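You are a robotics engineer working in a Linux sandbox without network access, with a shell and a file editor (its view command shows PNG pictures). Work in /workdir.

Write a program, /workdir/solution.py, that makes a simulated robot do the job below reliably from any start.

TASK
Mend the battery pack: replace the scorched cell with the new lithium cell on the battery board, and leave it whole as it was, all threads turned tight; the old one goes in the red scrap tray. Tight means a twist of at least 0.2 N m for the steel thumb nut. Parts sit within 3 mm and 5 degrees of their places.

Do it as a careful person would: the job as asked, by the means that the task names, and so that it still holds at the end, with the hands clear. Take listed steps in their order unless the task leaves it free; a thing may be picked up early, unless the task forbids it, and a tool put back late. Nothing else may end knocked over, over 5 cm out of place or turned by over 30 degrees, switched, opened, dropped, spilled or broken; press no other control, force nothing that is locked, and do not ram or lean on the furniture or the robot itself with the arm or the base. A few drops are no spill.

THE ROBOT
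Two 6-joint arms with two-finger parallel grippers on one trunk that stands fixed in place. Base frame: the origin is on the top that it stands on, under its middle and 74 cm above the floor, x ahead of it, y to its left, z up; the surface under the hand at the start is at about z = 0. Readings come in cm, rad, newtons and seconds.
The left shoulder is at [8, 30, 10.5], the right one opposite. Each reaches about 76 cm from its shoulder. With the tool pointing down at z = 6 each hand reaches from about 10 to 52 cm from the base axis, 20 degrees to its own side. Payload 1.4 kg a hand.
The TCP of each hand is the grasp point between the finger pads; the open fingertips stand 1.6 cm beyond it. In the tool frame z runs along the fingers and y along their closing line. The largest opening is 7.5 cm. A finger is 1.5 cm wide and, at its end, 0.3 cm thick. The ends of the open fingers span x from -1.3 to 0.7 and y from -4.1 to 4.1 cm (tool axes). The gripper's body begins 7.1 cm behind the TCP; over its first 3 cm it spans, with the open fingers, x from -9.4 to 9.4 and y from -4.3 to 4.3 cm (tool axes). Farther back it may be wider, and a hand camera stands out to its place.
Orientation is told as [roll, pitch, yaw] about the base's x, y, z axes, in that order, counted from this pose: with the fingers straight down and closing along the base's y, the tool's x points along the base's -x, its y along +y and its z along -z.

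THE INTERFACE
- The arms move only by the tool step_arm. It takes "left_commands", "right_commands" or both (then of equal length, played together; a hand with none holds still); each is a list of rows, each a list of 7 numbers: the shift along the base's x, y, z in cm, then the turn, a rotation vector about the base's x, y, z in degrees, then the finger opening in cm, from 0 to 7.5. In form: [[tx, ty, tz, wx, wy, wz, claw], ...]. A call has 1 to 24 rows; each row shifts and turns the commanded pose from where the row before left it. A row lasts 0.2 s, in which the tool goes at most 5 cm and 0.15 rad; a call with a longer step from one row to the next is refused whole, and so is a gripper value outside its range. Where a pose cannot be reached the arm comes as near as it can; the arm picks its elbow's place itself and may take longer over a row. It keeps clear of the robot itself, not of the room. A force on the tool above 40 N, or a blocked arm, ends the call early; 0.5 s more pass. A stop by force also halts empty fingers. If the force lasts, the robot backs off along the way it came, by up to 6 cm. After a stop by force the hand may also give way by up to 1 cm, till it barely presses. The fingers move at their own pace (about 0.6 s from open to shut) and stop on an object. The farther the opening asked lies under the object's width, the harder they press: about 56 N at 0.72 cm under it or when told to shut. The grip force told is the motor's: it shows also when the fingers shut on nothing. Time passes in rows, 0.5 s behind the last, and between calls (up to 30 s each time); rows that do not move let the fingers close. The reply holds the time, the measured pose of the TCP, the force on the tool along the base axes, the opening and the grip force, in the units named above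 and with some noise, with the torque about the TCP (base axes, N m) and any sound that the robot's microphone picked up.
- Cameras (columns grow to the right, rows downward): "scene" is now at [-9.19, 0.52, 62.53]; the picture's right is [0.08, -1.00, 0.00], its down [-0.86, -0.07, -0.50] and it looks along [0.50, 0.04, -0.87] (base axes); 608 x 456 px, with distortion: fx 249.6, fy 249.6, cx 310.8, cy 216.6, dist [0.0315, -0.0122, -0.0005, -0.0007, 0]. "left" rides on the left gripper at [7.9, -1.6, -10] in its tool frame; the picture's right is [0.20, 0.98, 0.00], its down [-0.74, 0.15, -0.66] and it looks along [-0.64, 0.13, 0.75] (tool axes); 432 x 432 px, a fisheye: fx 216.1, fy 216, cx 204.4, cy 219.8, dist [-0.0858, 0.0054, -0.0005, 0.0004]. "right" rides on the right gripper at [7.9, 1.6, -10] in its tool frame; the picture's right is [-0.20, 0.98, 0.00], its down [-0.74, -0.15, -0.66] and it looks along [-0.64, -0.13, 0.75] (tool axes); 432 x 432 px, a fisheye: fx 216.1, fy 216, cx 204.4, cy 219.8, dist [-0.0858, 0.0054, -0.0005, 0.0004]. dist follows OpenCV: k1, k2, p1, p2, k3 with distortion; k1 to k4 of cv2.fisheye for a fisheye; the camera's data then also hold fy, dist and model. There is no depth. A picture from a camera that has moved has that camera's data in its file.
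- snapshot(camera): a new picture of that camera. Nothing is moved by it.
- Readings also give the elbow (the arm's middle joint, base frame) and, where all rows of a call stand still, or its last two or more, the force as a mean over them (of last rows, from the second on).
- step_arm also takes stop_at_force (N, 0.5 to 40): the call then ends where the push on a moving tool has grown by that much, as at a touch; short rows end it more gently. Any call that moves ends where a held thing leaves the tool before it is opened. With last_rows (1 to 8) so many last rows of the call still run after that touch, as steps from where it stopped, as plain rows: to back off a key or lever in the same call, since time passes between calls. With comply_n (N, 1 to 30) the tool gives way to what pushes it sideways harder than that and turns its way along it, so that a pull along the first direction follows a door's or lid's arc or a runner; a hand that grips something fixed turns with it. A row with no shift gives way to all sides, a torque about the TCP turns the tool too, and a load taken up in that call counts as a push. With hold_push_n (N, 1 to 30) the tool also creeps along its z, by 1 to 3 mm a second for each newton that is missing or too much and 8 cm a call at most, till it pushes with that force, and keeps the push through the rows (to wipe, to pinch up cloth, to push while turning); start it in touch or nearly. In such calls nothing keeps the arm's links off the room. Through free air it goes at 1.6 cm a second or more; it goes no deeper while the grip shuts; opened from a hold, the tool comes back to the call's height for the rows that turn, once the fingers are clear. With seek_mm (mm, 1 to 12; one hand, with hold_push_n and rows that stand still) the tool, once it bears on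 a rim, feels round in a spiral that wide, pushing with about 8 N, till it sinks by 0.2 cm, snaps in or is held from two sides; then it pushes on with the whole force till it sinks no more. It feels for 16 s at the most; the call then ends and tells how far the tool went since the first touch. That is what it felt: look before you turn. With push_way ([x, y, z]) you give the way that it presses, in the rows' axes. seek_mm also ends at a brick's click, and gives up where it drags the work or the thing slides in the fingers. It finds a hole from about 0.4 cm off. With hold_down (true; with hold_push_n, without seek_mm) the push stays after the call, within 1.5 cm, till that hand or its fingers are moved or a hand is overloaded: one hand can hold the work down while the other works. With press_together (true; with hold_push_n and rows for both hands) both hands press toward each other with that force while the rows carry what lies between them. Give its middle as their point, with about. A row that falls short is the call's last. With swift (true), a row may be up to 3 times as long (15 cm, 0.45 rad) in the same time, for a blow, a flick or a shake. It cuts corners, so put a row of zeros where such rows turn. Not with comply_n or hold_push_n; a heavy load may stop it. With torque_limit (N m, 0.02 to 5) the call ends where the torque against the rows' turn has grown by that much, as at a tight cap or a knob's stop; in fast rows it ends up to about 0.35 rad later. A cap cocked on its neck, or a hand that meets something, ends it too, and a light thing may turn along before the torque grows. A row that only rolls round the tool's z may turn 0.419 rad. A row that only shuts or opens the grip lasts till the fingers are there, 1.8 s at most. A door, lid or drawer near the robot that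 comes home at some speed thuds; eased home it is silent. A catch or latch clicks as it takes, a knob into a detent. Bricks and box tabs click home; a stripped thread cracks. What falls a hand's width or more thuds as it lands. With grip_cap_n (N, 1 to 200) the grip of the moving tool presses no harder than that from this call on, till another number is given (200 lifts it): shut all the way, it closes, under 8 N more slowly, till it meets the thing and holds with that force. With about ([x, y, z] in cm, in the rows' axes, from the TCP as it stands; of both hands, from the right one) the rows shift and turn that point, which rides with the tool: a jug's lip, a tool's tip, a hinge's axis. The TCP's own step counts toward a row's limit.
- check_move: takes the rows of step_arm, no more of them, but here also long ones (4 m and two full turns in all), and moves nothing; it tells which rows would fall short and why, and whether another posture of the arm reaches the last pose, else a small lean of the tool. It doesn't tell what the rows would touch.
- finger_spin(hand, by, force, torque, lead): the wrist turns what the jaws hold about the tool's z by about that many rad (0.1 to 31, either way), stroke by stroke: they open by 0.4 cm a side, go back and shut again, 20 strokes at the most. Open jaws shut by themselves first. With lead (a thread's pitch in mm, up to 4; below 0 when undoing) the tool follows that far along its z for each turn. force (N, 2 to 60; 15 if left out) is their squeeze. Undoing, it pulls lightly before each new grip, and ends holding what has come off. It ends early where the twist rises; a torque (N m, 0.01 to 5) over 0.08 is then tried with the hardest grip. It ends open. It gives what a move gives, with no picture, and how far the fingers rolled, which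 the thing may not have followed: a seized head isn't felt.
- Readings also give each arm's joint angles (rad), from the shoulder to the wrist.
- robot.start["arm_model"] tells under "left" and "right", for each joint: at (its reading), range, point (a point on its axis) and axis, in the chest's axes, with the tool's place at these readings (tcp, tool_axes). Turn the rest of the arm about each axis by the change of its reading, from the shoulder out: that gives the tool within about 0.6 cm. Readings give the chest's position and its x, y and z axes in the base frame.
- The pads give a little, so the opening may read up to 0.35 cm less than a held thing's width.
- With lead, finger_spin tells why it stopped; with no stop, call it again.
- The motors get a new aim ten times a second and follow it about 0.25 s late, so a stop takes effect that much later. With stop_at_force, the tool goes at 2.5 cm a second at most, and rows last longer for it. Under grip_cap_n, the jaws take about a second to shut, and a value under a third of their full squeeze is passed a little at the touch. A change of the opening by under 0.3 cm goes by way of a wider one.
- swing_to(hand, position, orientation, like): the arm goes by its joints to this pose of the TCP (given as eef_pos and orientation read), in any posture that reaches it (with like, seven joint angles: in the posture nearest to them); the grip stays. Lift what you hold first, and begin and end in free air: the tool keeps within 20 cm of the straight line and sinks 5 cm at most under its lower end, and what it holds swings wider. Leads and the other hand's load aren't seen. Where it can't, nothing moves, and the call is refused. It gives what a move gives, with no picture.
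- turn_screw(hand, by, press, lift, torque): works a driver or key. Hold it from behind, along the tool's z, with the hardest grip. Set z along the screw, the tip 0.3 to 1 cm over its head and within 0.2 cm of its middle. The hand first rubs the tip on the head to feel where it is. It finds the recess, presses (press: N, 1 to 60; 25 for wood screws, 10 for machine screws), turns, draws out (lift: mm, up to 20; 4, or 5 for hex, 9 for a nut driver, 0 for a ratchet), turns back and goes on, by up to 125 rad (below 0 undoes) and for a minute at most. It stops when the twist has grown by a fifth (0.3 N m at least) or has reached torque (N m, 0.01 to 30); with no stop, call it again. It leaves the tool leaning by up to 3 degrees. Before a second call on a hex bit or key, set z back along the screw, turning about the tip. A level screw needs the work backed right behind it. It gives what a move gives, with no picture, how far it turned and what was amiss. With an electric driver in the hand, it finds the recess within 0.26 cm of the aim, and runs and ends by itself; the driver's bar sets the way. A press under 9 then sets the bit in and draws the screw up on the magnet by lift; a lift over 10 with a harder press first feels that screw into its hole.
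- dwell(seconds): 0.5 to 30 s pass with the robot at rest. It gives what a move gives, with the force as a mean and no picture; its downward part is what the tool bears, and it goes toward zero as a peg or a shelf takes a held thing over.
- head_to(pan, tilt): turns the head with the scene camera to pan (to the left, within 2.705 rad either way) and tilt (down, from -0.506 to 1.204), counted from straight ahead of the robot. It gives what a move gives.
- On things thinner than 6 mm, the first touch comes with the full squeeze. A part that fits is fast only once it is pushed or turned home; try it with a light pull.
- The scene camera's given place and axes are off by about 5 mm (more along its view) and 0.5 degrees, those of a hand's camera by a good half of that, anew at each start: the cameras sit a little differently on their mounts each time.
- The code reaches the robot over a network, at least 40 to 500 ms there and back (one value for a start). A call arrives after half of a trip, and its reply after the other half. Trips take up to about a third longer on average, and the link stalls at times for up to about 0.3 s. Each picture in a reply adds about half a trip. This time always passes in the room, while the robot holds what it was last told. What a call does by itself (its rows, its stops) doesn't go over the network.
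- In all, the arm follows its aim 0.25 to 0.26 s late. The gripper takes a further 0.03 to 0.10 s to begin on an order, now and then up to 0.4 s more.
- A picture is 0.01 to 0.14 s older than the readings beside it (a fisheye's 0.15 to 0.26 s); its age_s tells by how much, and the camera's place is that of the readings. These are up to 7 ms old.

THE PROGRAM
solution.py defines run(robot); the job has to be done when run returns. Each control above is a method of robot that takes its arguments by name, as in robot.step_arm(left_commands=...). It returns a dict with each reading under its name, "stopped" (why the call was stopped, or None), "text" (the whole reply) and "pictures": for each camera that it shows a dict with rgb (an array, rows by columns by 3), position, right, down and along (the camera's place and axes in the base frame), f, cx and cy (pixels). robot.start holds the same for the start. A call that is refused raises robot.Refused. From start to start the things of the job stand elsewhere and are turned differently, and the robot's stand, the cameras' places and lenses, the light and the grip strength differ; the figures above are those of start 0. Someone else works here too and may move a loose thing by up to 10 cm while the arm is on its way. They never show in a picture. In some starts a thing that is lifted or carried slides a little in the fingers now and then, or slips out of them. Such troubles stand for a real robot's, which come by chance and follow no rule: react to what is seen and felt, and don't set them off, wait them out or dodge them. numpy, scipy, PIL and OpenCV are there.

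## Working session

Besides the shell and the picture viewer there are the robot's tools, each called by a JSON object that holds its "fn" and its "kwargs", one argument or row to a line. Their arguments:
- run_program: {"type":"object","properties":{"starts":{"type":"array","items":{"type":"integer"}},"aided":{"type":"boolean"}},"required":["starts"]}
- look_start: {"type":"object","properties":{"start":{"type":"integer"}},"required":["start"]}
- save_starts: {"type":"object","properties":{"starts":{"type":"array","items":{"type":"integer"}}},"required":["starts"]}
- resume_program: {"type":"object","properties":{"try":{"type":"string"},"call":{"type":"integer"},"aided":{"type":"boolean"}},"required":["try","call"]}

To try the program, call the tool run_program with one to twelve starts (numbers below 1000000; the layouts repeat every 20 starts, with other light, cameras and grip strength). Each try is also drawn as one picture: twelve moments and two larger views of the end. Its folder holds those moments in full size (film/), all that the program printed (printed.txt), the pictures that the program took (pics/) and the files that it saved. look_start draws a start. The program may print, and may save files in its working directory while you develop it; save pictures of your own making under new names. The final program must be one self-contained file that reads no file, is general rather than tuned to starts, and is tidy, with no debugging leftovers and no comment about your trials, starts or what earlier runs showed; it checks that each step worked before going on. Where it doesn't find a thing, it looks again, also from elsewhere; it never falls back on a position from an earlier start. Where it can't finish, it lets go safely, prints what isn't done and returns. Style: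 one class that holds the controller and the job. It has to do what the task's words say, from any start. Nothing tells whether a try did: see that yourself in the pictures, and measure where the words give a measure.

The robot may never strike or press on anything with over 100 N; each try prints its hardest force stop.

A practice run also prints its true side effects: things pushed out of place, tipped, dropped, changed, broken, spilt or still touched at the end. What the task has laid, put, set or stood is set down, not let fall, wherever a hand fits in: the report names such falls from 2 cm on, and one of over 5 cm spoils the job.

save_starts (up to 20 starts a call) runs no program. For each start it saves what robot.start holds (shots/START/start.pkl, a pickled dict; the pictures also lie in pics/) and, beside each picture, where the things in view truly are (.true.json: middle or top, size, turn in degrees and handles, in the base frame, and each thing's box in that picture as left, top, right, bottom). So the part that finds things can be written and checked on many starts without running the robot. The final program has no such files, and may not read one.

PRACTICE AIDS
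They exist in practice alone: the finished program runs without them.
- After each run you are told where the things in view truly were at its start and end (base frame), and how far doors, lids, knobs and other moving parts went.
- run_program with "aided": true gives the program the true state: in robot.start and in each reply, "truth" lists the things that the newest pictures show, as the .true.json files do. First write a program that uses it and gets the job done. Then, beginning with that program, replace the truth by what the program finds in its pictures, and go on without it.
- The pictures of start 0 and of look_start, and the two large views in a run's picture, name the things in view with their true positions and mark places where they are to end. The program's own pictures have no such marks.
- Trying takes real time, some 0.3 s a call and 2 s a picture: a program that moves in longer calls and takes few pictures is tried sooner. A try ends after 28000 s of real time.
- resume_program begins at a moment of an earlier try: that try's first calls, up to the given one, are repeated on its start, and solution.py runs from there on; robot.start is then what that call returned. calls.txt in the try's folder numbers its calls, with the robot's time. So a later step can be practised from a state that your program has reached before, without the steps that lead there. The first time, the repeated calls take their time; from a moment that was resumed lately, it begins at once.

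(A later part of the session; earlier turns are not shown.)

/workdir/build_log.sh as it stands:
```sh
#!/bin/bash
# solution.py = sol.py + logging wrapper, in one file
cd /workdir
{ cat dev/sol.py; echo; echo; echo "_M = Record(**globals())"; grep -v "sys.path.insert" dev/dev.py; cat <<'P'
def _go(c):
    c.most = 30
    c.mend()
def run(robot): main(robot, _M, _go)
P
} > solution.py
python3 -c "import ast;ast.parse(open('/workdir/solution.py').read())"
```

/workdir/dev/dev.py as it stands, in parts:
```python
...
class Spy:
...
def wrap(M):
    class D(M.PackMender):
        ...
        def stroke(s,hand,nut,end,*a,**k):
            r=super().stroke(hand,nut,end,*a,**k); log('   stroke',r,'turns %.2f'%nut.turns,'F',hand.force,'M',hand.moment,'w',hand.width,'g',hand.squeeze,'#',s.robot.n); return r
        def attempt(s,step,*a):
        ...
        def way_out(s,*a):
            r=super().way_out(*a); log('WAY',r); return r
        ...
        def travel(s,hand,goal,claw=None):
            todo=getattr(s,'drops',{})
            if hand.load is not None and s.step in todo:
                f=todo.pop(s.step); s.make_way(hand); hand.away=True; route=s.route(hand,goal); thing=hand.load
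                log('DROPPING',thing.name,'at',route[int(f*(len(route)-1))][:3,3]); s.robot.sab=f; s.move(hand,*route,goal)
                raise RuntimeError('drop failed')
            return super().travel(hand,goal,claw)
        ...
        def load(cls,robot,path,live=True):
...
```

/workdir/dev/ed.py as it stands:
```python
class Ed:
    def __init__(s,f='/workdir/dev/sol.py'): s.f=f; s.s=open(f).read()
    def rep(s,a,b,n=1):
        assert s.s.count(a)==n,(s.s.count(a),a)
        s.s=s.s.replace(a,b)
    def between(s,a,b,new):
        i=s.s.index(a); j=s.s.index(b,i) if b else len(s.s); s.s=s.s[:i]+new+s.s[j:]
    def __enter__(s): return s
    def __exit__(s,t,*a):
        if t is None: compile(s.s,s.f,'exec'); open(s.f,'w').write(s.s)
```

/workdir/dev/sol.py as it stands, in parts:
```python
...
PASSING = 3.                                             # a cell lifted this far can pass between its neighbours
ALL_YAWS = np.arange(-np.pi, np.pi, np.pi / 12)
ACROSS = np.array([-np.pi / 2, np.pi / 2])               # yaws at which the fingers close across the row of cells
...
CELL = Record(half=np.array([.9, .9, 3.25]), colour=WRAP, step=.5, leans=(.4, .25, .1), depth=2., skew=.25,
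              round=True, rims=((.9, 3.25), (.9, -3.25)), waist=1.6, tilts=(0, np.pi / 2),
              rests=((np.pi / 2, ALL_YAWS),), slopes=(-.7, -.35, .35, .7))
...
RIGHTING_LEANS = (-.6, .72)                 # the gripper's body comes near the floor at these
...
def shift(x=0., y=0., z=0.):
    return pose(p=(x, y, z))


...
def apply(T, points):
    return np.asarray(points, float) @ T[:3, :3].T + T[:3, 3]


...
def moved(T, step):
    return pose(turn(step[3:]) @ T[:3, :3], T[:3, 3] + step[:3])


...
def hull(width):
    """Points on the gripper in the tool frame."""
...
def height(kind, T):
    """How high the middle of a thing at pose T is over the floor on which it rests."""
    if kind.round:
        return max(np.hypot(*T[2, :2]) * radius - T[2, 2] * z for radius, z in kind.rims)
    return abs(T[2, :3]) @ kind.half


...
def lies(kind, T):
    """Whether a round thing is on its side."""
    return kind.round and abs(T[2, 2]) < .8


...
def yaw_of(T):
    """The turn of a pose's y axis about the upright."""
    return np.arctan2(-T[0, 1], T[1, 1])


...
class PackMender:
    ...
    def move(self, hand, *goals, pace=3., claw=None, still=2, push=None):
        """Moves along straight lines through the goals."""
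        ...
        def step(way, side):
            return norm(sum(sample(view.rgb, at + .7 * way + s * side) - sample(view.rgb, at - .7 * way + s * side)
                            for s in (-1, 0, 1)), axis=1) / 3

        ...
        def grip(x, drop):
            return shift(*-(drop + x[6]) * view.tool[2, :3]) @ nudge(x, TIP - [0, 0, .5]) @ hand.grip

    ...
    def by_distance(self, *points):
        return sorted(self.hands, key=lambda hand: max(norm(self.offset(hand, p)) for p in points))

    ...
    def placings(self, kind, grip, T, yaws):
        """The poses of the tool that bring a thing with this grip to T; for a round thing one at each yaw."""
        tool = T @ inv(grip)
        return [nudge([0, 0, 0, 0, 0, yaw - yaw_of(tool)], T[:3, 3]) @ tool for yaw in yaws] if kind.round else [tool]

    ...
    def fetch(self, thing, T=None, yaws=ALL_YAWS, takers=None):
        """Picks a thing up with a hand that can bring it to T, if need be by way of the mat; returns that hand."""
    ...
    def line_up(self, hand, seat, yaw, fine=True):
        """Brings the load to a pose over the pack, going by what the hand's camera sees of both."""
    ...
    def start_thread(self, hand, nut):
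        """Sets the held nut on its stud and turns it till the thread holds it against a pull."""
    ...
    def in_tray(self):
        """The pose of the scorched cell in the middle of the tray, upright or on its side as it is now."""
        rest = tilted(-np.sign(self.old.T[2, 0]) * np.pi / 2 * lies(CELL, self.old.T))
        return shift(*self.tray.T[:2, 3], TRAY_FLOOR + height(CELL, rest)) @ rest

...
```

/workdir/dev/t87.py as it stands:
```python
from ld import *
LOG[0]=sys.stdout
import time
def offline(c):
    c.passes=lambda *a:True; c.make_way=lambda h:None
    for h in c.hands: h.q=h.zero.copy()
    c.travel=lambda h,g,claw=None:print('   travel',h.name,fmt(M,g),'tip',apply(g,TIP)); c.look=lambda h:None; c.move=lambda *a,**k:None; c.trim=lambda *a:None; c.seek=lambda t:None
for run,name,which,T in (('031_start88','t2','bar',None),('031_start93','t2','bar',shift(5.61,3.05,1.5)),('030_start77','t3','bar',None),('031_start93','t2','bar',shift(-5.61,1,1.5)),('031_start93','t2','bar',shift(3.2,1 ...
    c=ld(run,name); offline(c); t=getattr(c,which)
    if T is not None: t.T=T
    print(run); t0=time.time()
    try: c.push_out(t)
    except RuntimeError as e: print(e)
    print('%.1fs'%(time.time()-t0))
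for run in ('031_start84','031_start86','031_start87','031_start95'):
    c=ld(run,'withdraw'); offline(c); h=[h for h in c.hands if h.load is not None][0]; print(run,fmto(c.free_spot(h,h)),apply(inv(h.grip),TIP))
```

```bash
cd /workdir/dev; cat > e33.py <<'E'
from ed import Ed
with Ed() as e:
    # a stretched arm swings after a fast move
    e.rep("""        n = int(max(norm(step[:3]) / pace, norm(step[3:]) / .12, abs(end - start).max() / .15)) + 1
        path = []
""","""        haste = .35 if min(start[2], end[2]) < STRETCHED and pace > 1 else 1
        n = int(max(norm(step[:3]) / pace, norm(step[3:]) / .12, abs(end - start).max() / .15) / haste) + 1
        path = []
""")
    e.rep("""SPIN_LEAN = np.radians(9.3) ""","""STRETCHED = .7                                           # with the elbow bent less, a fast move makes the arm swing
SPIN_LEAN = np.radians(9.3) """)
    # the goal of a fetch follows the thing's state
    e.rep("if abs(T[2, 2] - thing.T[2, 2]) < .01:", "if abs(tilt_of(T) - tilt_of(thing.T)) < .14:")
    e.rep('''def wrapped(angle):''','''def tilt_of(T):
    return np.arctan2(norm(T[:2, 2]), T[2, 2])


def wrapped(angle):''')
    e.rep('''    def fetch(self, thing, T=None, yaws=ALL_YAWS, takers=None):
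        """Picks a thing up with a hand that can bring it to T, if need be by way of the mat; returns that hand."""
''','''    def fetch(self, thing, goal=lambda: None, yaws=ALL_YAWS, takers=None):
        """Picks a thing up with a hand that can bring it to the pose goal(), if need be by way of the mat.

        Returns that hand."""
''')
    e.rep("""            hands = takers or self.by_distance(*[P[:3, 3] for P in (thing.T, T) if P is not None])
""","""            T = goal()
            hands = takers or self.by_distance(*[P[:3, 3] for P in (thing.T, T) if P is not None])
""")
    e.rep("hand = self.fetch(thing, self.pack @ thing.place, ACROSS)","hand = self.fetch(thing, lambda: self.pack @ thing.place, ACROSS)")
    e.rep("self.start_thread(self.fetch(nut, self.pack @ nut.place, [(low + high) / 2], [hand]), nut)",
          "self.start_thread(self.fetch(nut, lambda: self.pack @ nut.place, [(low + high) / 2], [hand]), nut)")
    e.rep("hand = self.fetch(cell, self.in_tray())","hand = self.fetch(cell, self.in_tray)")
    # fingertips that stand out beneath the load
    e.rep("-.9 * np.sign(giver.grip[2, 2])])","-.7 * np.sign(giver.grip[2, 2])])")
    e.rep("""        self.move(hand, shift(z=-.35) @ T @ inv(hand.grip), pace=.5, still=3, push=0)
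""","""        tool = T @ inv(hand.grip)
        tips = apply(tool, hull(hand.width))[:, 2].min() - T[2, 3] + height(hand.load.kind, T)
        self.move(hand, shift(z=-.35 - min(0, tips)) @ tool, pace=.5, still=3, push=0)
""")
    e.rep("floor[norm((places - p)[:, :2], axis=1) < 1.8] = np.nan","floor[norm((places - p)[:, :2], axis=1) < 2] = np.nan")
E
python3 e33.py; awk 'length>120{print FILENAME":"FNR": "$0}' sol.py; cat > unused.py <<'E'
import ast,sys,re,builtins
src=open(sys.argv[1]).read(); t=ast.parse(src)
names=[n.name for n in ast.walk(t) if isinstance(n,ast.FunctionDef)]
for n in t.body:
    if isinstance(n,ast.Assign):
        for x in ast.walk(n.targets[0]):
            if isinstance(x,ast.Name): names.append(x.id)
    if isinstance(n,(ast.Import,ast.ImportFrom)): names+=[a.asname or a.name for a in n.names]
for n in names:
    if len(re.findall(r'\b%s\b'%n,src))<2: print('unused',n)
for f in ast.walk(t):
    if isinstance(f,ast.FunctionDef):
        st={x.id for x in ast.walk(f) if isinstance(x,ast.Name) and isinstance(x.ctx,ast.Store)}|{a.arg for a in f.args.args}
        ld={x.id for x in ast.walk(f) if isinstance(x,ast.Name) and isinstance(x.ctx,ast.Load)}
        for v in st-ld-{'_'}: print('unused var',f.name,v)
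allb={x.id for x in ast.walk(t) if isinstance(x,ast.Name) and isinstance(x.ctx,ast.Store)}|{a.arg for a in ast.walk(t) if isinstance(a,ast.arg)}|set(names)|set(dir(builtins))|{'PackMender','error'}
for x in ast.walk(t):
    if isinstance(x,ast.Name) and x.id not in allb: print('undefined',x.id,x.lineno)
attrs={x.attr for x in ast.walk(t) if isinstance(x,ast.Attribute) and isinstance(x.ctx,ast.Load)}
for x in ast.walk(t):
    if isinstance(x,ast.Call) and getattr(x.func,'id','')=='Record':
        for k in x.keywords:
            if k.arg not in attrs: print('unused field',k.arg)
    if isinstance(x,ast.Attribute) and isinstance(x.ctx,ast.Store) and x.attr not in attrs: print('unused attr',x.attr)
    if isinstance(x,ast.Attribute) and getattr(x.value,'id','')=='self' and isinstance(x.ctx,ast.Load) and x.attr not in names and not re.search(r'self\.%s\b[^\n]*= '%x.attr,src): print('no attr',x.attr)
print([f.name for f in ast.walk(t) if isinstance(f,ast.FunctionDef) and not ast.get_docstring(f) and f.end_lineno-f.lineno>4])
E
python3 unused.py sol.py
```

```text
sol.py:891:         """How much the picture looks like the thing at each of these like poses; if strict, hidden parts are left out."""
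sol.py:1328:         ways = zip(heading + np.array([0, np.pi]), RIGHTING_LEANS) if lies(kind, T) else product(ALL_YAWS, RIGHTING_LEANS)
sol.py:1576:             self.line_up(hand, shift(*.5 * way @ self.pack[:3, :3]) @ shift(z=PASSING) @ thing.place, yaw_of(tool), False)
sol.py:1577:             self.move(hand, self.placings(CELL, hand.grip, shift(z=PASSING) @ self.pack @ thing.place, [yaw_of(tool)])[0],
unused run
unused __init__
unused var marks_of y
unused var make_view self
unused var find_edges self
unused var finger_outline self
unused var mask_gripper self
unused var blue_score self
unused var read_pose self
unused var chain self
unused var rests self
unused var disc_likeness self
unused var bulk self
unused var placings self
unused var grasp_at self
unused var spin_pose self
unused var twist self
unused attr squeeze
['pose', 'project', '__init__', 'pack_outline', 'finger_outline', 'make_hand']
```

```bash
cd /workdir/dev; cat > e34.py <<'E'
from ed import Ed
with Ed() as e:
    e.rep("from itertools import islice, product\n",'''"""Mends a battery pack: nuts and contact bar off, scorched cell into the tray, new cell in, bar and nuts back on.

The known shapes of the board and the parts are fitted to the edges in the pictures. That tells where the things
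are and, as the arms' own readings are off, where each hand truly is. Every step is checked by sight or by feel,
and begun anew if a thing has slipped or was moved.
"""
from itertools import islice, product
''')
    e.rep('"""How much the picture looks like the thing at each of these like poses; if strict, hidden parts are left out."""',
          '"""How much the picture looks like the thing at each of these like poses; strict leaves hidden parts out."""')
    e.rep("""        heading = np.arctan2(T[1, 2], T[0, 2])
        ways = zip(heading + np.array([0, np.pi]), RIGHTING_LEANS) if lies(kind, T) else product(ALL_YAWS, RIGHTING_LEANS)
""","""        along = np.arctan2(T[1, 2], T[0, 2]) + np.array([0, np.pi])
        ways = zip(along, RIGHTING_LEANS) if lies(kind, T) else product(ALL_YAWS, RIGHTING_LEANS)
""")
    e.rep("""            low = shift(z=PASSING) @ tool
            way = self.way_out(hand, low, thing.T)
            self.travel(hand, shift(*way) @ low)
            self.line_up(hand, shift(*.5 * way @ self.pack[:3, :3]) @ shift(z=PASSING) @ thing.place, yaw_of(tool), False)
            self.move(hand, self.placings(CELL, hand.grip, shift(z=PASSING) @ self.pack @ thing.place, [yaw_of(tool)])[0],
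                      pace=.5)
""","""            low, over = shift(z=PASSING) @ tool, shift(z=PASSING) @ thing.place
            way = self.way_out(hand, low, thing.T)
            self.travel(hand, shift(*way) @ low)
            self.line_up(hand, shift(*.5 * way @ self.pack[:3, :3]) @ over, yaw_of(tool), fine=False)
            self.move(hand, self.placings(CELL, hand.grip, self.pack @ over, [yaw_of(tool)])[0], pace=.5)
""")
    e.rep("                hand.squeeze = reply[hand.name + '_grip_force']\n","")
    e.rep("    x, y, z = kind.half\n    if kind is CELL:\n        parts","    x, _, z = kind.half\n    if kind is CELL:\n        parts")
E
python3 e34.py; sed -i "s/,'g',hand.squeeze//" dev.py; awk 'length>120{print FILENAME":"FNR": "$0}' sol.py; python3 unused.py sol.py | grep -v self; grep -n "def handy" -A8 sol.py | head -3; python3 t87.py 2>&1 | tail -12; cd ..; ./build_log.sh; cp dev/sol.py dev/sol_033.py; python3 -c "import solution"
```

```text
unused run
unused __init__
['pose', 'project', '__init__', 'pack_outline', 'finger_outline', 'make_hand']
1336:    def handy(self, hand, thing, T, yaws=(0,)):
1337-        """Whether the hand could go on with a thing at T, also turned by the yaws: a lying cell must be set up."""
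1338-        if thing.kind is not CELL or not lies(CELL, T):
SHOVE [ 3.2  10.1   1.95] [ 0.   -5.62  0.  ] True
DRAGGED [ 3.2  -2.6   2.05] tilt [0. 0.] yaw 0.0 
0.1s
030_start75
DRAG scorched cell [22.38  7.67  1.  ] tilt [  5.9 -56.9] yaw -32.1 
SHOVE [21.95 11.8   0.9 ] [ 0.58 -5.59  0.  ] False
the scorched cell is out of reach
0.4s
031_start84 [-7.5 13.5  1.7] tilt [0. 0.] yaw 75.0 [ 0.09 -0.01 -0.65]
031_start86 [-7.5 13.5  1.7] tilt [0. 0.] yaw 30.0 [ 0.08  0.07 -0.64]
031_start87 [ -7.5 -13.5   1.7] tilt [0. 0.] yaw -30.0 [ 0.11 -0.05 -0.66]
031_start95 [12.  19.5  1.5] tilt [ 0. -0.] yaw -0.0 [ 0.03 -0.07 -0.33]
```

{"fn": "run_program", "kwargs": {
  "starts": [112,113,114,115,116,117,118,119,120,121,122,123]
}}

```text
start 112: the program ran to its end; ended at 1316 s after 702 calls; force stops 0; side effects: none; picture: runs/033_start112/film.png
truly, at the start (base frame, cm): lithium cell middle [32.0, -4.4, 5.5], turned -90.0 degrees; lithium cell middle [32.0, -6.8, 5.5], turned -90.0 degrees; lithium cell middle [40.1, -9.4, 4.3], turned 145.0 degrees; lithium cell middle [32.0, -11.6, 5.5], turned -90.0 degrees; contact bar middle [32.0, -8.0, 9.2], turned -90.0 degrees; steel thumb nut middle [32.0, -1.2, 10.4], turned -90.0 degrees; steel thumb nut middle [32.0, -14.8, 10.4], turned -90.0 degrees; scorched cell middle [32.0, -9.2, 5.5], turned -90.0 degrees; scrap top [33.0, 16.0, 1.4], turned -90.0 degrees; red scrap tray middle [33.0, 16.0, 2.4], turned -90.0 degrees; battery board middle [35.0, -8.0, 1.3], turned -90.0 degrees; cell holder middle [32.0, -8.0, 5.8], turned -90.0 degrees; battery leaflet middle [65.4, -5.0, 13.3], turned -92.0 degrees; blue t-shirt middle [36.7, 65.7, 3.2], its own corners (two of the hem, then the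 upper outer ends) [[34.5, 63.1, 0.1], [35.4, 69.4, 0.1], [34.4, 74.7, 0.1], [40.6, 62.2, 0.1]], the middle of its top edge [37.8, 67.7, 5.8], 18% lying open
truly, at the end (base frame, cm): lithium cell middle [31.2, -4.3, 5.5], turned -92.0 degrees; lithium cell middle [31.1, -6.7, 5.5], turned -92.0 degrees; lithium cell middle [31.0, -9.1, 5.5], turned -126.0 degrees; lithium cell middle [30.9, -11.5, 5.5], turned -92.0 degrees; contact bar middle [31.1, -7.9, 9.2], turned -93.0 degrees; steel thumb nut middle [31.4, -1.1, 10.4], turned -30.0 degrees; steel thumb nut middle [30.8, -14.7, 10.4], turned 2.0 degrees; scorched cell middle [33.0, 16.0, 4.7], turned -30.0 degrees; scrap top [33.0, 16.0, 1.4], turned -90.0 degrees; red scrap tray middle [33.0, 16.0, 2.4], turned -90.0 degrees; battery board middle [35.0, -8.0, 1.3], turned -90.0 degrees; cell holder middle [31.1, -7.9, 5.8], turned -93.0 degrees; battery leaflet middle [65.4, -5.0, 13.3], turned -92.0 degrees; blue t-shirt middle [36.7, 65.7, 3.2], its own corners (two of the hem, then the upper outer ends) [[34.5, 63.1, 0.1], [35.4, 69.4, 0.1], [34.4, 74.7, 0.1], [40.6, 62.2, 0.1]], the middle of its top edge [37.8, 67.7, 5.8], 18% lying open

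start 113: the program ran to its end; ended at 1209 s after 710 calls; force stops 0; side effects: none; picture: runs/033_start113/film.png
truly, at the start (base frame, cm): lithium cell middle [27.0, -4.4, 5.5], turned -90.0 degrees; lithium cell middle [27.0, -6.8, 5.5], turned -90.0 degrees; lithium cell middle [18.1, -8.7, 4.3], turned 128.0 degrees; lithium cell middle [27.0, -11.6, 5.5], turned -90.0 degrees; contact bar middle [27.0, -8.0, 9.2], turned -90.0 degrees; steel thumb nut middle [27.0, -1.2, 10.4], turned -90.0 degrees; steel thumb nut middle [27.0, -14.8, 10.4], turned -90.0 degrees; scorched cell middle [27.0, -9.2, 5.5], turned -90.0 degrees; scrap top [28.0, 16.0, 1.4], turned -90.0 degrees; red scrap tray middle [28.0, 16.0, 2.4], turned -90.0 degrees; battery board middle [30.0, -8.0, 1.3], turned -90.0 degrees; cell holder middle [27.0, -8.0, 5.8], turned -90.0 degrees; battery leaflet middle [60.8, -5.5, 13.3], turned -88.0 degrees; blue t-shirt middle [31.7, 65.7, 3.2], its own corners (two of the hem, then the upper outer ends) [[29.5, 63.1, 0.1], [30.4, 69.4, 0.1], [29.4, 74.7, 0.1], [35.6, 62.2, 0.1]], the middle of its top edge [32.8, 67.7, 5.8], 18% lying open
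truly, at the end (base frame, cm): lithium cell middle [26.3, -4.1, 5.5], turned -90.0 degrees; lithium cell middle [26.3, -6.5, 5.5], turned -90.0 degrees; lithium cell middle [26.3, -8.9, 5.5], turned 156.0 degrees; lithium cell middle [26.3, -11.3, 5.5], turned -90.0 degrees; contact bar middle [26.3, -7.6, 9.2], turned -90.0 degrees; steel thumb nut middle [26.3, -0.9, 10.4], turned -63.0 degrees; steel thumb nut middle [26.3, -14.5, 10.4], turned 2.0 degrees; scorched cell middle [27.8, 15.8, 4.7], turned -30.0 degrees; scrap top [28.0, 16.0, 1.4], turned -90.0 degrees; red scrap tray middle [28.0, 16.0, 2.4], turned -90.0 degrees; battery board middle [30.0, -8.0, 1.3], turned -90.0 degrees; cell holder middle [26.3, -7.7, 5.8], turned -90.0 degrees; battery leaflet middle [60.8, -5.5, 13.3], turned -88.0 degrees; blue t-shirt middle [31.7, 65.7, 3.2], its own corners (two of the hem, then the upper outer ends) [[29.5, 63.1, 0.1], [30.4, 69.4, 0.1], [29.4, 74.7, 0.1], [35.6, 62.2, 0.1]], the middle of its top edge [32.8, 67.7, 5.8], 18% lying open

start 114: the program ran to its end; ended at 1477 s after 741 calls; force stops 0; side effects: none; picture: runs/033_start114/film.png
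truly, at the start (base frame, cm): lithium cell middle [32.0, -4.4, 5.5], turned -90.0 degrees; lithium cell middle [32.0, -6.8, 5.5], turned -90.0 degrees; lithium cell middle [39.7, -13.9, 4.3], turned -164.0 degrees; lithium cell middle [32.0, -11.6, 5.5], turned -90.0 degrees; contact bar middle [32.0, -8.0, 9.2], turned -90.0 degrees; steel thumb nut middle [32.0, -1.2, 10.4], turned -90.0 degrees; steel thumb nut middle [32.0, -14.8, 10.4], turned -90.0 degrees; scorched cell middle [32.0, -9.2, 5.5], turned -90.0 degrees; scrap top [33.0, 16.0, 1.4], turned -90.0 degrees; red scrap tray middle [33.0, 16.0, 2.4], turned -90.0 degrees; battery board middle [35.0, -8.0, 1.3], turned -90.0 degrees; cell holder middle [32.0, -8.0, 5.8], turned -90.0 degrees; battery leaflet middle [66.4, -6.6, 13.3], turned -89.0 degrees; blue t-shirt middle [36.7, 65.7, 3.2], its own corners (two of the hem, then the upper outer ends) [[34.5, 63.1, 0.1], [35.4, 69.4, 0.1], [34.4, 74.7, 0.1], [40.6, 62.2, 0.1]], the middle of its top edge [37.8, 67.7, 5.8], 18% lying open
truly, at the end (base frame, cm): lithium cell middle [31.7, -4.5, 5.5], turned -90.0 degrees; lithium cell middle [31.8, -6.9, 5.5], turned -90.0 degrees; lithium cell middle [31.8, -9.3, 5.5], turned -165.0 degrees; lithium cell middle [31.8, -11.7, 5.5], turned -90.0 degrees; contact bar middle [31.8, -8.1, 9.2], turned -90.0 degrees; steel thumb nut middle [31.7, -1.3, 10.4], turned -96.0 degrees; steel thumb nut middle [31.8, -14.9, 10.4], turned 0.0 degrees; scorched cell middle [32.6, 15.8, 4.7], turned -30.0 degrees; scrap top [33.0, 16.0, 1.4], turned -90.0 degrees; red scrap tray middle [33.0, 16.0, 2.4], turned -90.0 degrees; battery board middle [35.0, -8.0, 1.3], turned -90.0 degrees; cell holder middle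 [31.8, -8.1, 5.8], turned -90.0 degrees; battery leaflet middle [66.4, -6.6, 13.3], turned -89.0 degrees; blue t-shirt middle [36.7, 65.7, 3.2], its own corners (two of the hem, then the upper outer ends) [[34.5, 63.1, 0.1], [35.4, 69.4, 0.1], [34.4, 74.7, 0.1], [40.6, 62.2, 0.1]], the middle of its top edge [37.8, 67.7, 5.8], 18% lying open

start 115: the program ran to its end; ended at 1483 s after 802 calls; force stops 0; side effects: pk cell2 on the floor; picture: runs/033_start115/film.png
truly, at the start (base frame, cm): lithium cell middle [32.0, 5.6, 5.5], turned -90.0 degrees; lithium cell middle [32.0, 3.2, 5.5], turned -90.0 degrees; lithium cell middle [22.3, -21.7, 4.3], turned -46.0 degrees; lithium cell middle [32.0, -1.6, 5.5], turned -90.0 degrees; contact bar middle [32.0, 2.0, 9.2], turned -90.0 degrees; steel thumb nut middle [32.0, 8.8, 10.4], turned -90.0 degrees; steel thumb nut middle [32.0, -4.8, 10.4], turned -90.0 degrees; scorched cell middle [32.0, 0.8, 5.5], turned -90.0 degrees; scrap top [33.0, 26.0, 1.4], turned -90.0 degrees; red scrap tray middle [33.0, 26.0, 2.4], turned -90.0 degrees; cell holder middle [32.0, 2.0, 5.8], turned -90.0 degrees; battery board middle [35.0, 2.0, 1.3], turned -90.0 degrees; battery leaflet middle [65.2, 1.8, 13.3], turned -88.0 degrees
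truly, at the end (base frame, cm): lithium cell middle [31.2, 5.6, 5.5], turned -82.0 degrees; lithium cell middle [31.5, 3.2, 5.5], turned -82.0 degrees; lithium cell middle [-18.9, -16.8, -73.1], turned 172.0 degrees; lithium cell middle [32.1, -1.6, 5.5], turned -82.0 degrees; contact bar middle [42.6, 19.9, 1.5], turned -90.0 degrees; steel thumb nut middle [24.3, 15.6, 1.7], turned 52.0 degrees; steel thumb nut middle [24.6, -11.8, 1.7], turned 7.0 degrees; scorched cell middle [32.8, 25.7, 2.3], turned 90.0 degrees; scrap top [33.0, 26.0, 1.4], turned -90.0 degrees; red scrap tray middle [33.0, 26.0, 2.4], turned -90.0 degrees; cell holder middle [31.7, 2.0, 5.8], turned -82.0 degrees; battery board middle [35.0, 2.0, 1.3], turned -90.0 degrees; battery leaflet middle [65.2, 1.8, 13.3], turned -88.0 degrees
Not done: put in the new cell (the new cell is not to be seen).
Not done: put back the contact bar.
Not done: screw on the right nut.
Not done: screw on the left nut.

start 116: the program ran to its end; ended at 1243 s after 751 calls; force stops 0; side effects: none; picture: runs/033_start116/film.png
truly, at the start (base frame, cm): lithium cell middle [27.0, -9.4, 5.5], turned -90.0 degrees; lithium cell middle [27.0, -11.8, 5.5], turned -90.0 degrees; lithium cell middle [26.7, -27.9, 4.3], turned 100.0 degrees; lithium cell middle [27.0, -16.6, 5.5], turned -90.0 degrees; contact bar middle [27.0, -13.0, 9.2], turned -90.0 degrees; steel thumb nut middle [27.0, -6.2, 10.4], turned -90.0 degrees; steel thumb nut middle [27.0, -19.8, 10.4], turned -90.0 degrees; scorched cell middle [27.0, -14.2, 5.5], turned -90.0 degrees; scrap top [28.0, 11.0, 1.4], turned -90.0 degrees; battery board middle [30.0, -13.0, 1.3], turned -90.0 degrees; cell holder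 middle [27.0, -13.0, 5.8], turned -90.0 degrees; red scrap tray middle [28.0, 11.0, 2.4], turned -90.0 degrees; battery leaflet middle [60.5, -8.9, 13.3], turned -93.0 degrees; blue t-shirt middle [31.7, 60.7, 3.2], its own corners (two of the hem, then the upper outer ends) [[29.5, 58.1, 0.1], [30.4, 64.4, 0.1], [29.4, 69.7, 0.1], [35.6, 57.2, 0.1]], the middle of its top edge [32.8, 62.7, 5.8], 18% lying open
truly, at the end (base frame, cm): lithium cell middle [26.7, -9.4, 5.5], turned -91.0 degrees; lithium cell middle [26.6, -11.8, 5.5], turned -91.0 degrees; lithium cell middle [26.5, -14.2, 5.5], turned -172.0 degrees; lithium cell middle [26.5, -16.6, 5.5], turned -91.0 degrees; contact bar middle [26.6, -12.9, 9.2], turned -91.0 degrees; steel thumb nut middle [26.8, -6.2, 10.4], turned 8.0 degrees; steel thumb nut middle [26.4, -19.8, 10.4], turned 37.0 degrees; scorched cell middle [28.6, 7.9, 4.7], turned -137.0 degrees; scrap top [28.6, 8.1, 1.4], turned -91.0 degrees; battery board middle [30.0, -13.0, 1.3], turned -90.0 degrees; cell holder middle [26.6, -13.0, 5.8], turned -92.0 degrees; red scrap tray middle [28.6, 8.1, 2.4], turned -91.0 degrees; battery leaflet middle [60.5, -8.9, 13.3], turned -93.0 degrees; blue t-shirt middle [31.7, 60.7, 3.2], its own corners (two of the hem, then the upper outer ends) [[29.5, 58.1, 0.1], [30.4, 64.4, 0.1], [29.4, 69.7, 0.1], [35.6, 57.2, 0.1]], the middle of its top edge [32.8, 62.7, 5.8], 18% lying open

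start 117: the program ran to its end; ended at 1395 s after 732 calls; force stops 0; side effects: none; picture: runs/033_start117/film.png
truly, at the start (base frame, cm): lithium cell middle [32.0, -4.4, 5.5], turned -90.0 degrees; lithium cell middle [32.0, -6.8, 5.5], turned -90.0 degrees; lithium cell middle [21.3, -9.7, 4.3], turned -17.0 degrees; lithium cell middle [32.0, -11.6, 5.5], turned -90.0 degrees; contact bar middle [32.0, -8.0, 9.2], turned -90.0 degrees; steel thumb nut middle [32.0, -1.2, 10.4], turned -90.0 degrees; steel thumb nut middle [32.0, -14.8, 10.4], turned -90.0 degrees; scorched cell middle [32.0, -9.2, 5.5], turned -90.0 degrees; scrap top [33.0, 16.0, 1.4], turned -90.0 degrees; red scrap tray middle [33.0, 16.0, 2.4], turned -90.0 degrees; battery board middle [35.0, -8.0, 1.3], turned -90.0 degrees; cell holder middle [32.0, -8.0, 5.8], turned -90.0 degrees; battery leaflet middle [65.6, -6.3, 13.3], turned -92.0 degrees; blue t-shirt middle [36.7, 65.7, 3.2], its own corners (two of the hem, then the upper outer ends) [[34.5, 63.1, 0.1], [35.4, 69.4, 0.1], [34.4, 74.7, 0.1], [40.6, 62.2, 0.1]], the middle of its top edge [37.8, 67.7, 5.8], 18% lying open
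truly, at the end (base frame, cm): lithium cell middle [30.9, -4.4, 5.5], turned -90.0 degrees; lithium cell middle [30.9, -6.8, 5.5], turned -91.0 degrees; lithium cell middle [30.9, -9.2, 5.5], turned 10.0 degrees; lithium cell middle [30.8, -11.6, 5.5], turned -91.0 degrees; contact bar middle [30.9, -7.9, 9.2], turned -91.0 degrees; steel thumb nut middle [30.9, -1.2, 10.4], turned -94.0 degrees; steel thumb nut middle [30.8, -14.8, 10.4], turned -29.0 degrees; scorched cell middle [32.6, 16.0, 4.7], turned -30.0 degrees; scrap top [33.0, 16.0, 1.4], turned -90.0 degrees; red scrap tray middle [33.0, 16.0, 2.4], turned -90.0 degrees; battery board middle [35.0, -8.0, 1.3], turned -90.0 degrees; cell holder middle [30.9, -8.0, 5.8], turned -91.0 degrees; battery leaflet middle [65.6, -6.3, 13.3], turned -92.0 degrees; blue t-shirt middle [36.7, 65.7, 3.2], its own corners (two of the hem, then the upper outer ends) [[34.5, 63.1, 0.1], [35.4, 69.4, 0.1], [34.4, 74.7, 0.1], [40.6, 62.2, 0.1]], the middle of its top edge [37.8, 67.7, 5.8], 18% lying open

start 118: the program ran to its end; ended at 1336 s after 690 calls; force stops 0; side effects: none; picture: runs/033_start118/film.png
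truly, at the start (base frame, cm): lithium cell middle [27.0, 5.6, 5.5], turned -90.0 degrees; lithium cell middle [27.0, 3.2, 5.5], turned -90.0 degrees; lithium cell middle [21.7, -23.0, 4.3], turned -104.0 degrees; lithium cell middle [27.0, -1.6, 5.5], turned -90.0 degrees; contact bar middle [27.0, 2.0, 9.2], turned -90.0 degrees; steel thumb nut middle [27.0, 8.8, 10.4], turned -90.0 degrees; steel thumb nut middle [27.0, -4.8, 10.4], turned -90.0 degrees; scorched cell middle [27.0, 0.8, 5.5], turned -90.0 degrees; scrap top [29.2, 18.4, 1.4], turned 2.0 degrees; red scrap tray middle [29.2, 18.4, 2.4], turned 2.0 degrees; battery board middle [30.0, 2.0, 1.3], turned -90.0 degrees; cell holder middle [27.0, 2.0, 5.8], turned -90.0 degrees; battery leaflet middle [61.1, 4.8, 13.3], turned -92.0 degrees
truly, at the end (base frame, cm): lithium cell middle [26.6, 5.9, 5.5], turned -88.0 degrees; lithium cell middle [26.7, 3.5, 5.5], turned -88.0 degrees; lithium cell middle [26.8, 1.1, 5.5], turned -18.0 degrees; lithium cell middle [26.8, -1.3, 5.5], turned -88.0 degrees; contact bar middle [26.7, 2.3, 9.2], turned -88.0 degrees; steel thumb nut middle [26.5, 9.1, 10.4], turned 6.0 degrees; steel thumb nut middle [26.9, -4.5, 10.4], turned 5.0 degrees; scorched cell middle [29.0, 18.4, 4.7], turned -46.0 degrees; scrap top [29.2, 18.4, 1.4], turned 2.0 degrees; red scrap tray middle [29.2, 18.4, 2.4], turned 2.0 degrees; cell holder middle [26.7, 2.3, 5.8], turned -88.0 degrees; battery board middle [30.0, 2.0, 1.3], turned -90.0 degrees; battery leaflet middle [61.1, 4.8, 13.3], turned -92.0 degrees

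start 119: the program ran to its end; ended at 1132 s after 679 calls; force stops 0; side effects: none; picture: runs/033_start119/film.png
truly, at the start (base frame, cm): lithium cell middle [27.0, -4.4, 5.5], turned -90.0 degrees; lithium cell middle [27.0, -6.8, 5.5], turned -90.0 degrees; lithium cell middle [35.3, -30.2, 4.3], turned -168.0 degrees; lithium cell middle [27.0, -11.6, 5.5], turned -90.0 degrees; contact bar middle [27.0, -8.0, 9.2], turned -90.0 degrees; steel thumb nut middle [27.0, -1.2, 10.4], turned -90.0 degrees; steel thumb nut middle [27.0, -14.8, 10.4], turned -90.0 degrees; scorched cell middle [27.0, -9.2, 5.5], turned -90.0 degrees; scrap top [28.0, 16.0, 1.4], turned -90.0 degrees; red scrap tray middle [28.0, 16.0, 2.4], turned -90.0 degrees; battery board middle [30.0, -8.0, 1.3], turned -90.0 degrees; cell holder middle [27.0, -8.0, 5.8], turned -90.0 degrees; battery leaflet middle [60.0, -5.9, 13.3], turned -87.0 degrees; blue t-shirt middle [31.7, 65.7, 3.2], its own corners (two of the hem, then the upper outer ends) [[29.5, 63.1, 0.1], [30.4, 69.4, 0.1], [29.4, 74.7, 0.1], [35.6, 62.2, 0.1]], the middle of its top edge [32.8, 67.7, 5.8], 18% lying open
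truly, at the end (base frame, cm): lithium cell middle [26.4, -4.2, 5.5], turned -92.0 degrees; lithium cell middle [26.3, -6.5, 5.5], turned -92.0 degrees; lithium cell middle [26.2, -8.9, 5.5], turned -76.0 degrees; lithium cell middle [26.1, -11.3, 5.5], turned -91.0 degrees; contact bar middle [26.3, -7.7, 9.2], turned -92.0 degrees; steel thumb nut middle [26.5, -0.9, 10.4], turned -21.0 degrees; steel thumb nut middle [26.0, -14.5, 10.4], turned -39.0 degrees; scorched cell middle [27.7, 16.0, 4.7], turned -30.0 degrees; scrap top [28.0, 16.0, 1.4], turned -90.0 degrees; red scrap tray middle [28.0, 16.0, 2.4], turned -90.0 degrees; battery board middle [30.0, -8.0, 1.3], turned -90.0 degrees; cell holder middle [26.2, -7.7, 5.8], turned -92.0 degrees; battery leaflet middle [60.0, -5.9, 13.3], turned -87.0 degrees; blue t-shirt middle [31.7, 65.7, 3.2], its own corners (two of the hem, then the upper outer ends) [[29.5, 63.1, 0.1], [30.4, 69.4, 0.1], [29.4, 74.7, 0.1], [35.6, 62.2, 0.1]], the middle of its top edge [32.8, 67.7, 5.8], 18% lying open

start 120: the program ran to its end; ended at 1336 s after 706 calls; force stops 0; side effects: none; picture: runs/033_start120/film.png
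truly, at the start (base frame, cm): lithium cell middle [32.0, 5.6, 5.5], turned -90.0 degrees; lithium cell middle [32.0, 3.2, 5.5], turned -90.0 degrees; lithium cell middle [36.6, -10.3, 4.3], turned -96.0 degrees; lithium cell middle [32.0, -1.6, 5.5], turned -90.0 degrees; contact bar middle [32.0, 2.0, 9.2], turned -90.0 degrees; steel thumb nut middle [32.0, 8.8, 10.4], turned -90.0 degrees; steel thumb nut middle [32.0, -4.8, 10.4], turned -90.0 degrees; scorched cell middle [32.0, 0.8, 5.5], turned -90.0 degrees; scrap top [33.0, 26.0, 1.4], turned -90.0 degrees; red scrap tray middle [33.0, 26.0, 2.4], turned -90.0 degrees; cell holder middle [32.0, 2.0, 5.8], turned -90.0 degrees; battery board middle [35.0, 2.0, 1.3], turned -90.0 degrees; battery leaflet middle [65.9, -2.0, 13.3], turned -92.0 degrees
truly, at the end (base frame, cm): lithium cell middle [30.7, 5.4, 5.5], turned -90.0 degrees; lithium cell middle [30.7, 3.0, 5.5], turned -90.0 degrees; lithium cell middle [30.7, 0.5, 5.5], turned -39.0 degrees; lithium cell middle [30.7, -1.9, 5.5], turned -90.0 degrees; contact bar middle [30.7, 1.8, 9.2], turned -90.0 degrees; steel thumb nut middle [30.7, 8.5, 10.4], turned -105.0 degrees; steel thumb nut middle [30.7, -5.1, 10.4], turned -7.0 degrees; scorched cell middle [32.7, 25.8, 4.7], turned -15.0 degrees; scrap top [33.0, 26.0, 1.4], turned -90.0 degrees; red scrap tray middle [33.0, 26.0, 2.4], turned -90.0 degrees; battery board middle [35.0, 2.0, 1.3], turned -90.0 degrees; cell holder middle [30.7, 1.7, 5.8], turned -90.0 degrees; battery leaflet middle [65.9, -2.0, 13.3], turned -92.0 degrees

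start 121: the program ran to its end; ended at 1615 s after 831 calls; force stops 0; side effects: none; picture: runs/033_start121/film.png
truly, at the start (base frame, cm): lithium cell middle [27.0, 0.6, 5.5], turned -90.0 degrees; lithium cell middle [27.0, -1.8, 5.5], turned -90.0 degrees; lithium cell middle [36.7, -17.0, 4.3], turned 28.0 degrees; lithium cell middle [27.0, -6.6, 5.5], turned -90.0 degrees; contact bar middle [27.0, -3.0, 9.2], turned -90.0 degrees; steel thumb nut middle [27.0, 3.8, 10.4], turned -90.0 degrees; steel thumb nut middle [27.0, -9.8, 10.4], turned -90.0 degrees; scorched cell middle [27.0, -4.2, 5.5], turned -90.0 degrees; scrap top [28.0, 21.0, 1.4], turned -90.0 degrees; red scrap tray middle [28.0, 21.0, 2.4], turned -90.0 degrees; battery board middle [30.0, -3.0, 1.3], turned -90.0 degrees; cell holder middle [27.0, -3.0, 5.8], turned -90.0 degrees; battery leaflet middle [60.0, -2.9, 13.3], turned -92.0 degrees; blue t-shirt middle [31.7, 70.7, 3.2], its own corners (two of the hem, then the upper outer ends) [[29.5, 68.1, 0.1], [30.4, 74.4, 0.1], [29.4, 79.7, 0.1], [35.6, 67.2, 0.1]], the middle of its top edge [32.8, 72.7, 5.8], 18% lying open
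truly, at the end (base frame, cm): lithium cell middle [25.7, 1.3, 5.5], turned -84.0 degrees; lithium cell middle [26.0, -1.1, 5.5], turned -84.0 degrees; lithium cell middle [26.2, -3.5, 5.5], turned 100.0 degrees; lithium cell middle [26.4, -5.8, 5.5], turned -84.0 degrees; contact bar middle [26.1, -2.3, 9.2], turned -85.0 degrees; steel thumb nut middle [25.4, 4.5, 10.4], turned 8.0 degrees; steel thumb nut middle [26.7, -9.0, 10.4], turned -44.0 degrees; scorched cell middle [27.5, 21.0, 4.7], turned -15.0 degrees; scrap top [28.0, 21.0, 1.4], turned -90.0 degrees; red scrap tray middle [28.0, 21.0, 2.4], turned -90.0 degrees; battery board middle [30.0, -3.0, 1.3], turned -90.0 degrees; cell holder middle [26.1, -2.3, 5.8], turned -84.0 degrees; battery leaflet middle [60.0, -2.9, 13.3], turned -92.0 degrees; blue t-shirt middle [31.7, 70.7, 3.2], its own corners (two of the hem, then the upper outer ends) [[29.5, 68.1, 0.1], [30.4, 74.4, 0.1], [29.4, 79.7, 0.1], [35.6, 67.2, 0.1]], the middle of its top edge [32.8, 72.7, 5.8], 18% lying open

start 122: the program ran to its end; ended at 1251 s after 692 calls; force stops 0; side effects: none; picture: runs/033_start122/film.png
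truly, at the start (base frame, cm): lithium cell middle [32.0, 5.6, 5.5], turned -90.0 degrees; lithium cell middle [32.0, 3.2, 5.5], turned -90.0 degrees; lithium cell middle [35.1, -22.0, 4.3], turned -44.0 degrees; lithium cell middle [32.0, -1.6, 5.5], turned -90.0 degrees; contact bar middle [32.0, 2.0, 9.2], turned -90.0 degrees; steel thumb nut middle [32.0, 8.8, 10.4], turned -90.0 degrees; steel thumb nut middle [32.0, -4.8, 10.4], turned -90.0 degrees; scorched cell middle [32.0, 0.8, 5.5], turned -90.0 degrees; scrap top [33.0, 26.0, 1.4], turned -90.0 degrees; red scrap tray middle [33.0, 26.0, 2.4], turned -90.0 degrees; cell holder middle [32.0, 2.0, 5.8], turned -90.0 degrees; battery board middle [35.0, 2.0, 1.3], turned -90.0 degrees; battery leaflet middle [65.6, -2.2, 13.3], turned -87.0 degrees
truly, at the end (base frame, cm): lithium cell middle [30.9, 5.9, 5.5], turned -87.0 degrees; lithium cell middle [31.0, 3.5, 5.5], turned -87.0 degrees; lithium cell middle [31.2, 1.1, 5.5], turned 27.0 degrees; lithium cell middle [31.3, -1.3, 5.5], turned -87.0 degrees; contact bar middle [31.1, 2.4, 9.2], turned -86.0 degrees; steel thumb nut middle [30.7, 9.1, 10.4], turned -9.0 degrees; steel thumb nut middle [31.6, -4.5, 10.4], turned 7.0 degrees; scorched cell middle [32.9, 25.8, 4.7], turned -15.0 degrees; scrap top [33.0, 26.0, 1.4], turned -90.0 degrees; red scrap tray middle [33.0, 26.0, 2.4], turned -90.0 degrees; cell holder middle [31.1, 2.3, 5.8], turned -86.0 degrees; battery board middle [35.0, 2.0, 1.3], turned -90.0 degrees; battery leaflet middle [65.6, -2.2, 13.3], turned -87.0 degrees

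start 123: the program ran to its end; ended at 1237 s after 675 calls; force stops 0; side effects: none; picture: runs/033_start123/film.png
truly, at the start (base frame, cm): lithium cell middle [27.0, -9.4, 5.5], turned -90.0 degrees; lithium cell middle [27.0, -11.8, 5.5], turned -90.0 degrees; lithium cell middle [19.6, -19.2, 4.3], turned 44.0 degrees; lithium cell middle [27.0, -16.6, 5.5], turned -90.0 degrees; contact bar middle [27.0, -13.0, 9.2], turned -90.0 degrees; steel thumb nut middle [27.0, -6.2, 10.4], turned -90.0 degrees; steel thumb nut middle [27.0, -19.8, 10.4], turned -90.0 degrees; scorched cell middle [27.0, -14.2, 5.5], turned -90.0 degrees; scrap top [28.0, 11.0, 1.4], turned -90.0 degrees; battery board middle [30.0, -13.0, 1.3], turned -90.0 degrees; cell holder middle [27.0, -13.0, 5.8], turned -90.0 degrees; red scrap tray middle [28.0, 11.0, 2.4], turned -90.0 degrees; battery leaflet middle [60.0, -14.9, 13.3], turned -89.0 degrees; blue t-shirt middle [31.7, 60.7, 3.2], its own corners (two of the hem, then the upper outer ends) [[29.5, 58.1, 0.1], [30.4, 64.4, 0.1], [29.4, 69.7, 0.1], [35.6, 57.2, 0.1]], the middle of its top edge [32.8, 62.7, 5.8], 18% lying open
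truly, at the end (base frame, cm): lithium cell middle [26.5, -9.2, 5.5], turned -90.0 degrees; lithium cell middle [26.5, -11.6, 5.5], turned -90.0 degrees; lithium cell middle [26.5, -14.0, 5.5], turned 118.0 degrees; lithium cell middle [26.5, -16.4, 5.5], turned -90.0 degrees; contact bar middle [26.5, -12.8, 9.2], turned -90.0 degrees; steel thumb nut middle [26.5, -6.0, 10.4], turned -24.0 degrees; steel thumb nut middle [26.5, -19.6, 10.4], turned -25.0 degrees; scorched cell middle [27.8, 10.5, 4.7], turned -135.0 degrees; scrap top [28.0, 11.0, 1.4], turned -90.0 degrees; battery board middle [30.0, -13.0, 1.3], turned -90.0 degrees; battery leaflet middle [60.0, -14.9, 13.3], turned -89.0 degrees; cell holder middle [26.5, -12.8, 5.8], turned -90.0 degrees; red scrap tray middle [28.0, 11.0, 2.4], turned -90.0 degrees; blue t-shirt middle [31.7, 60.7, 3.2], its own corners (two of the hem, then the upper outer ends) [[29.5, 58.1, 0.1], [30.4, 64.4, 0.1], [29.4, 69.7, 0.1], [35.6, 57.2, 0.1]], the middle of its top edge [32.8, 62.7, 5.8], 18% lying open
```

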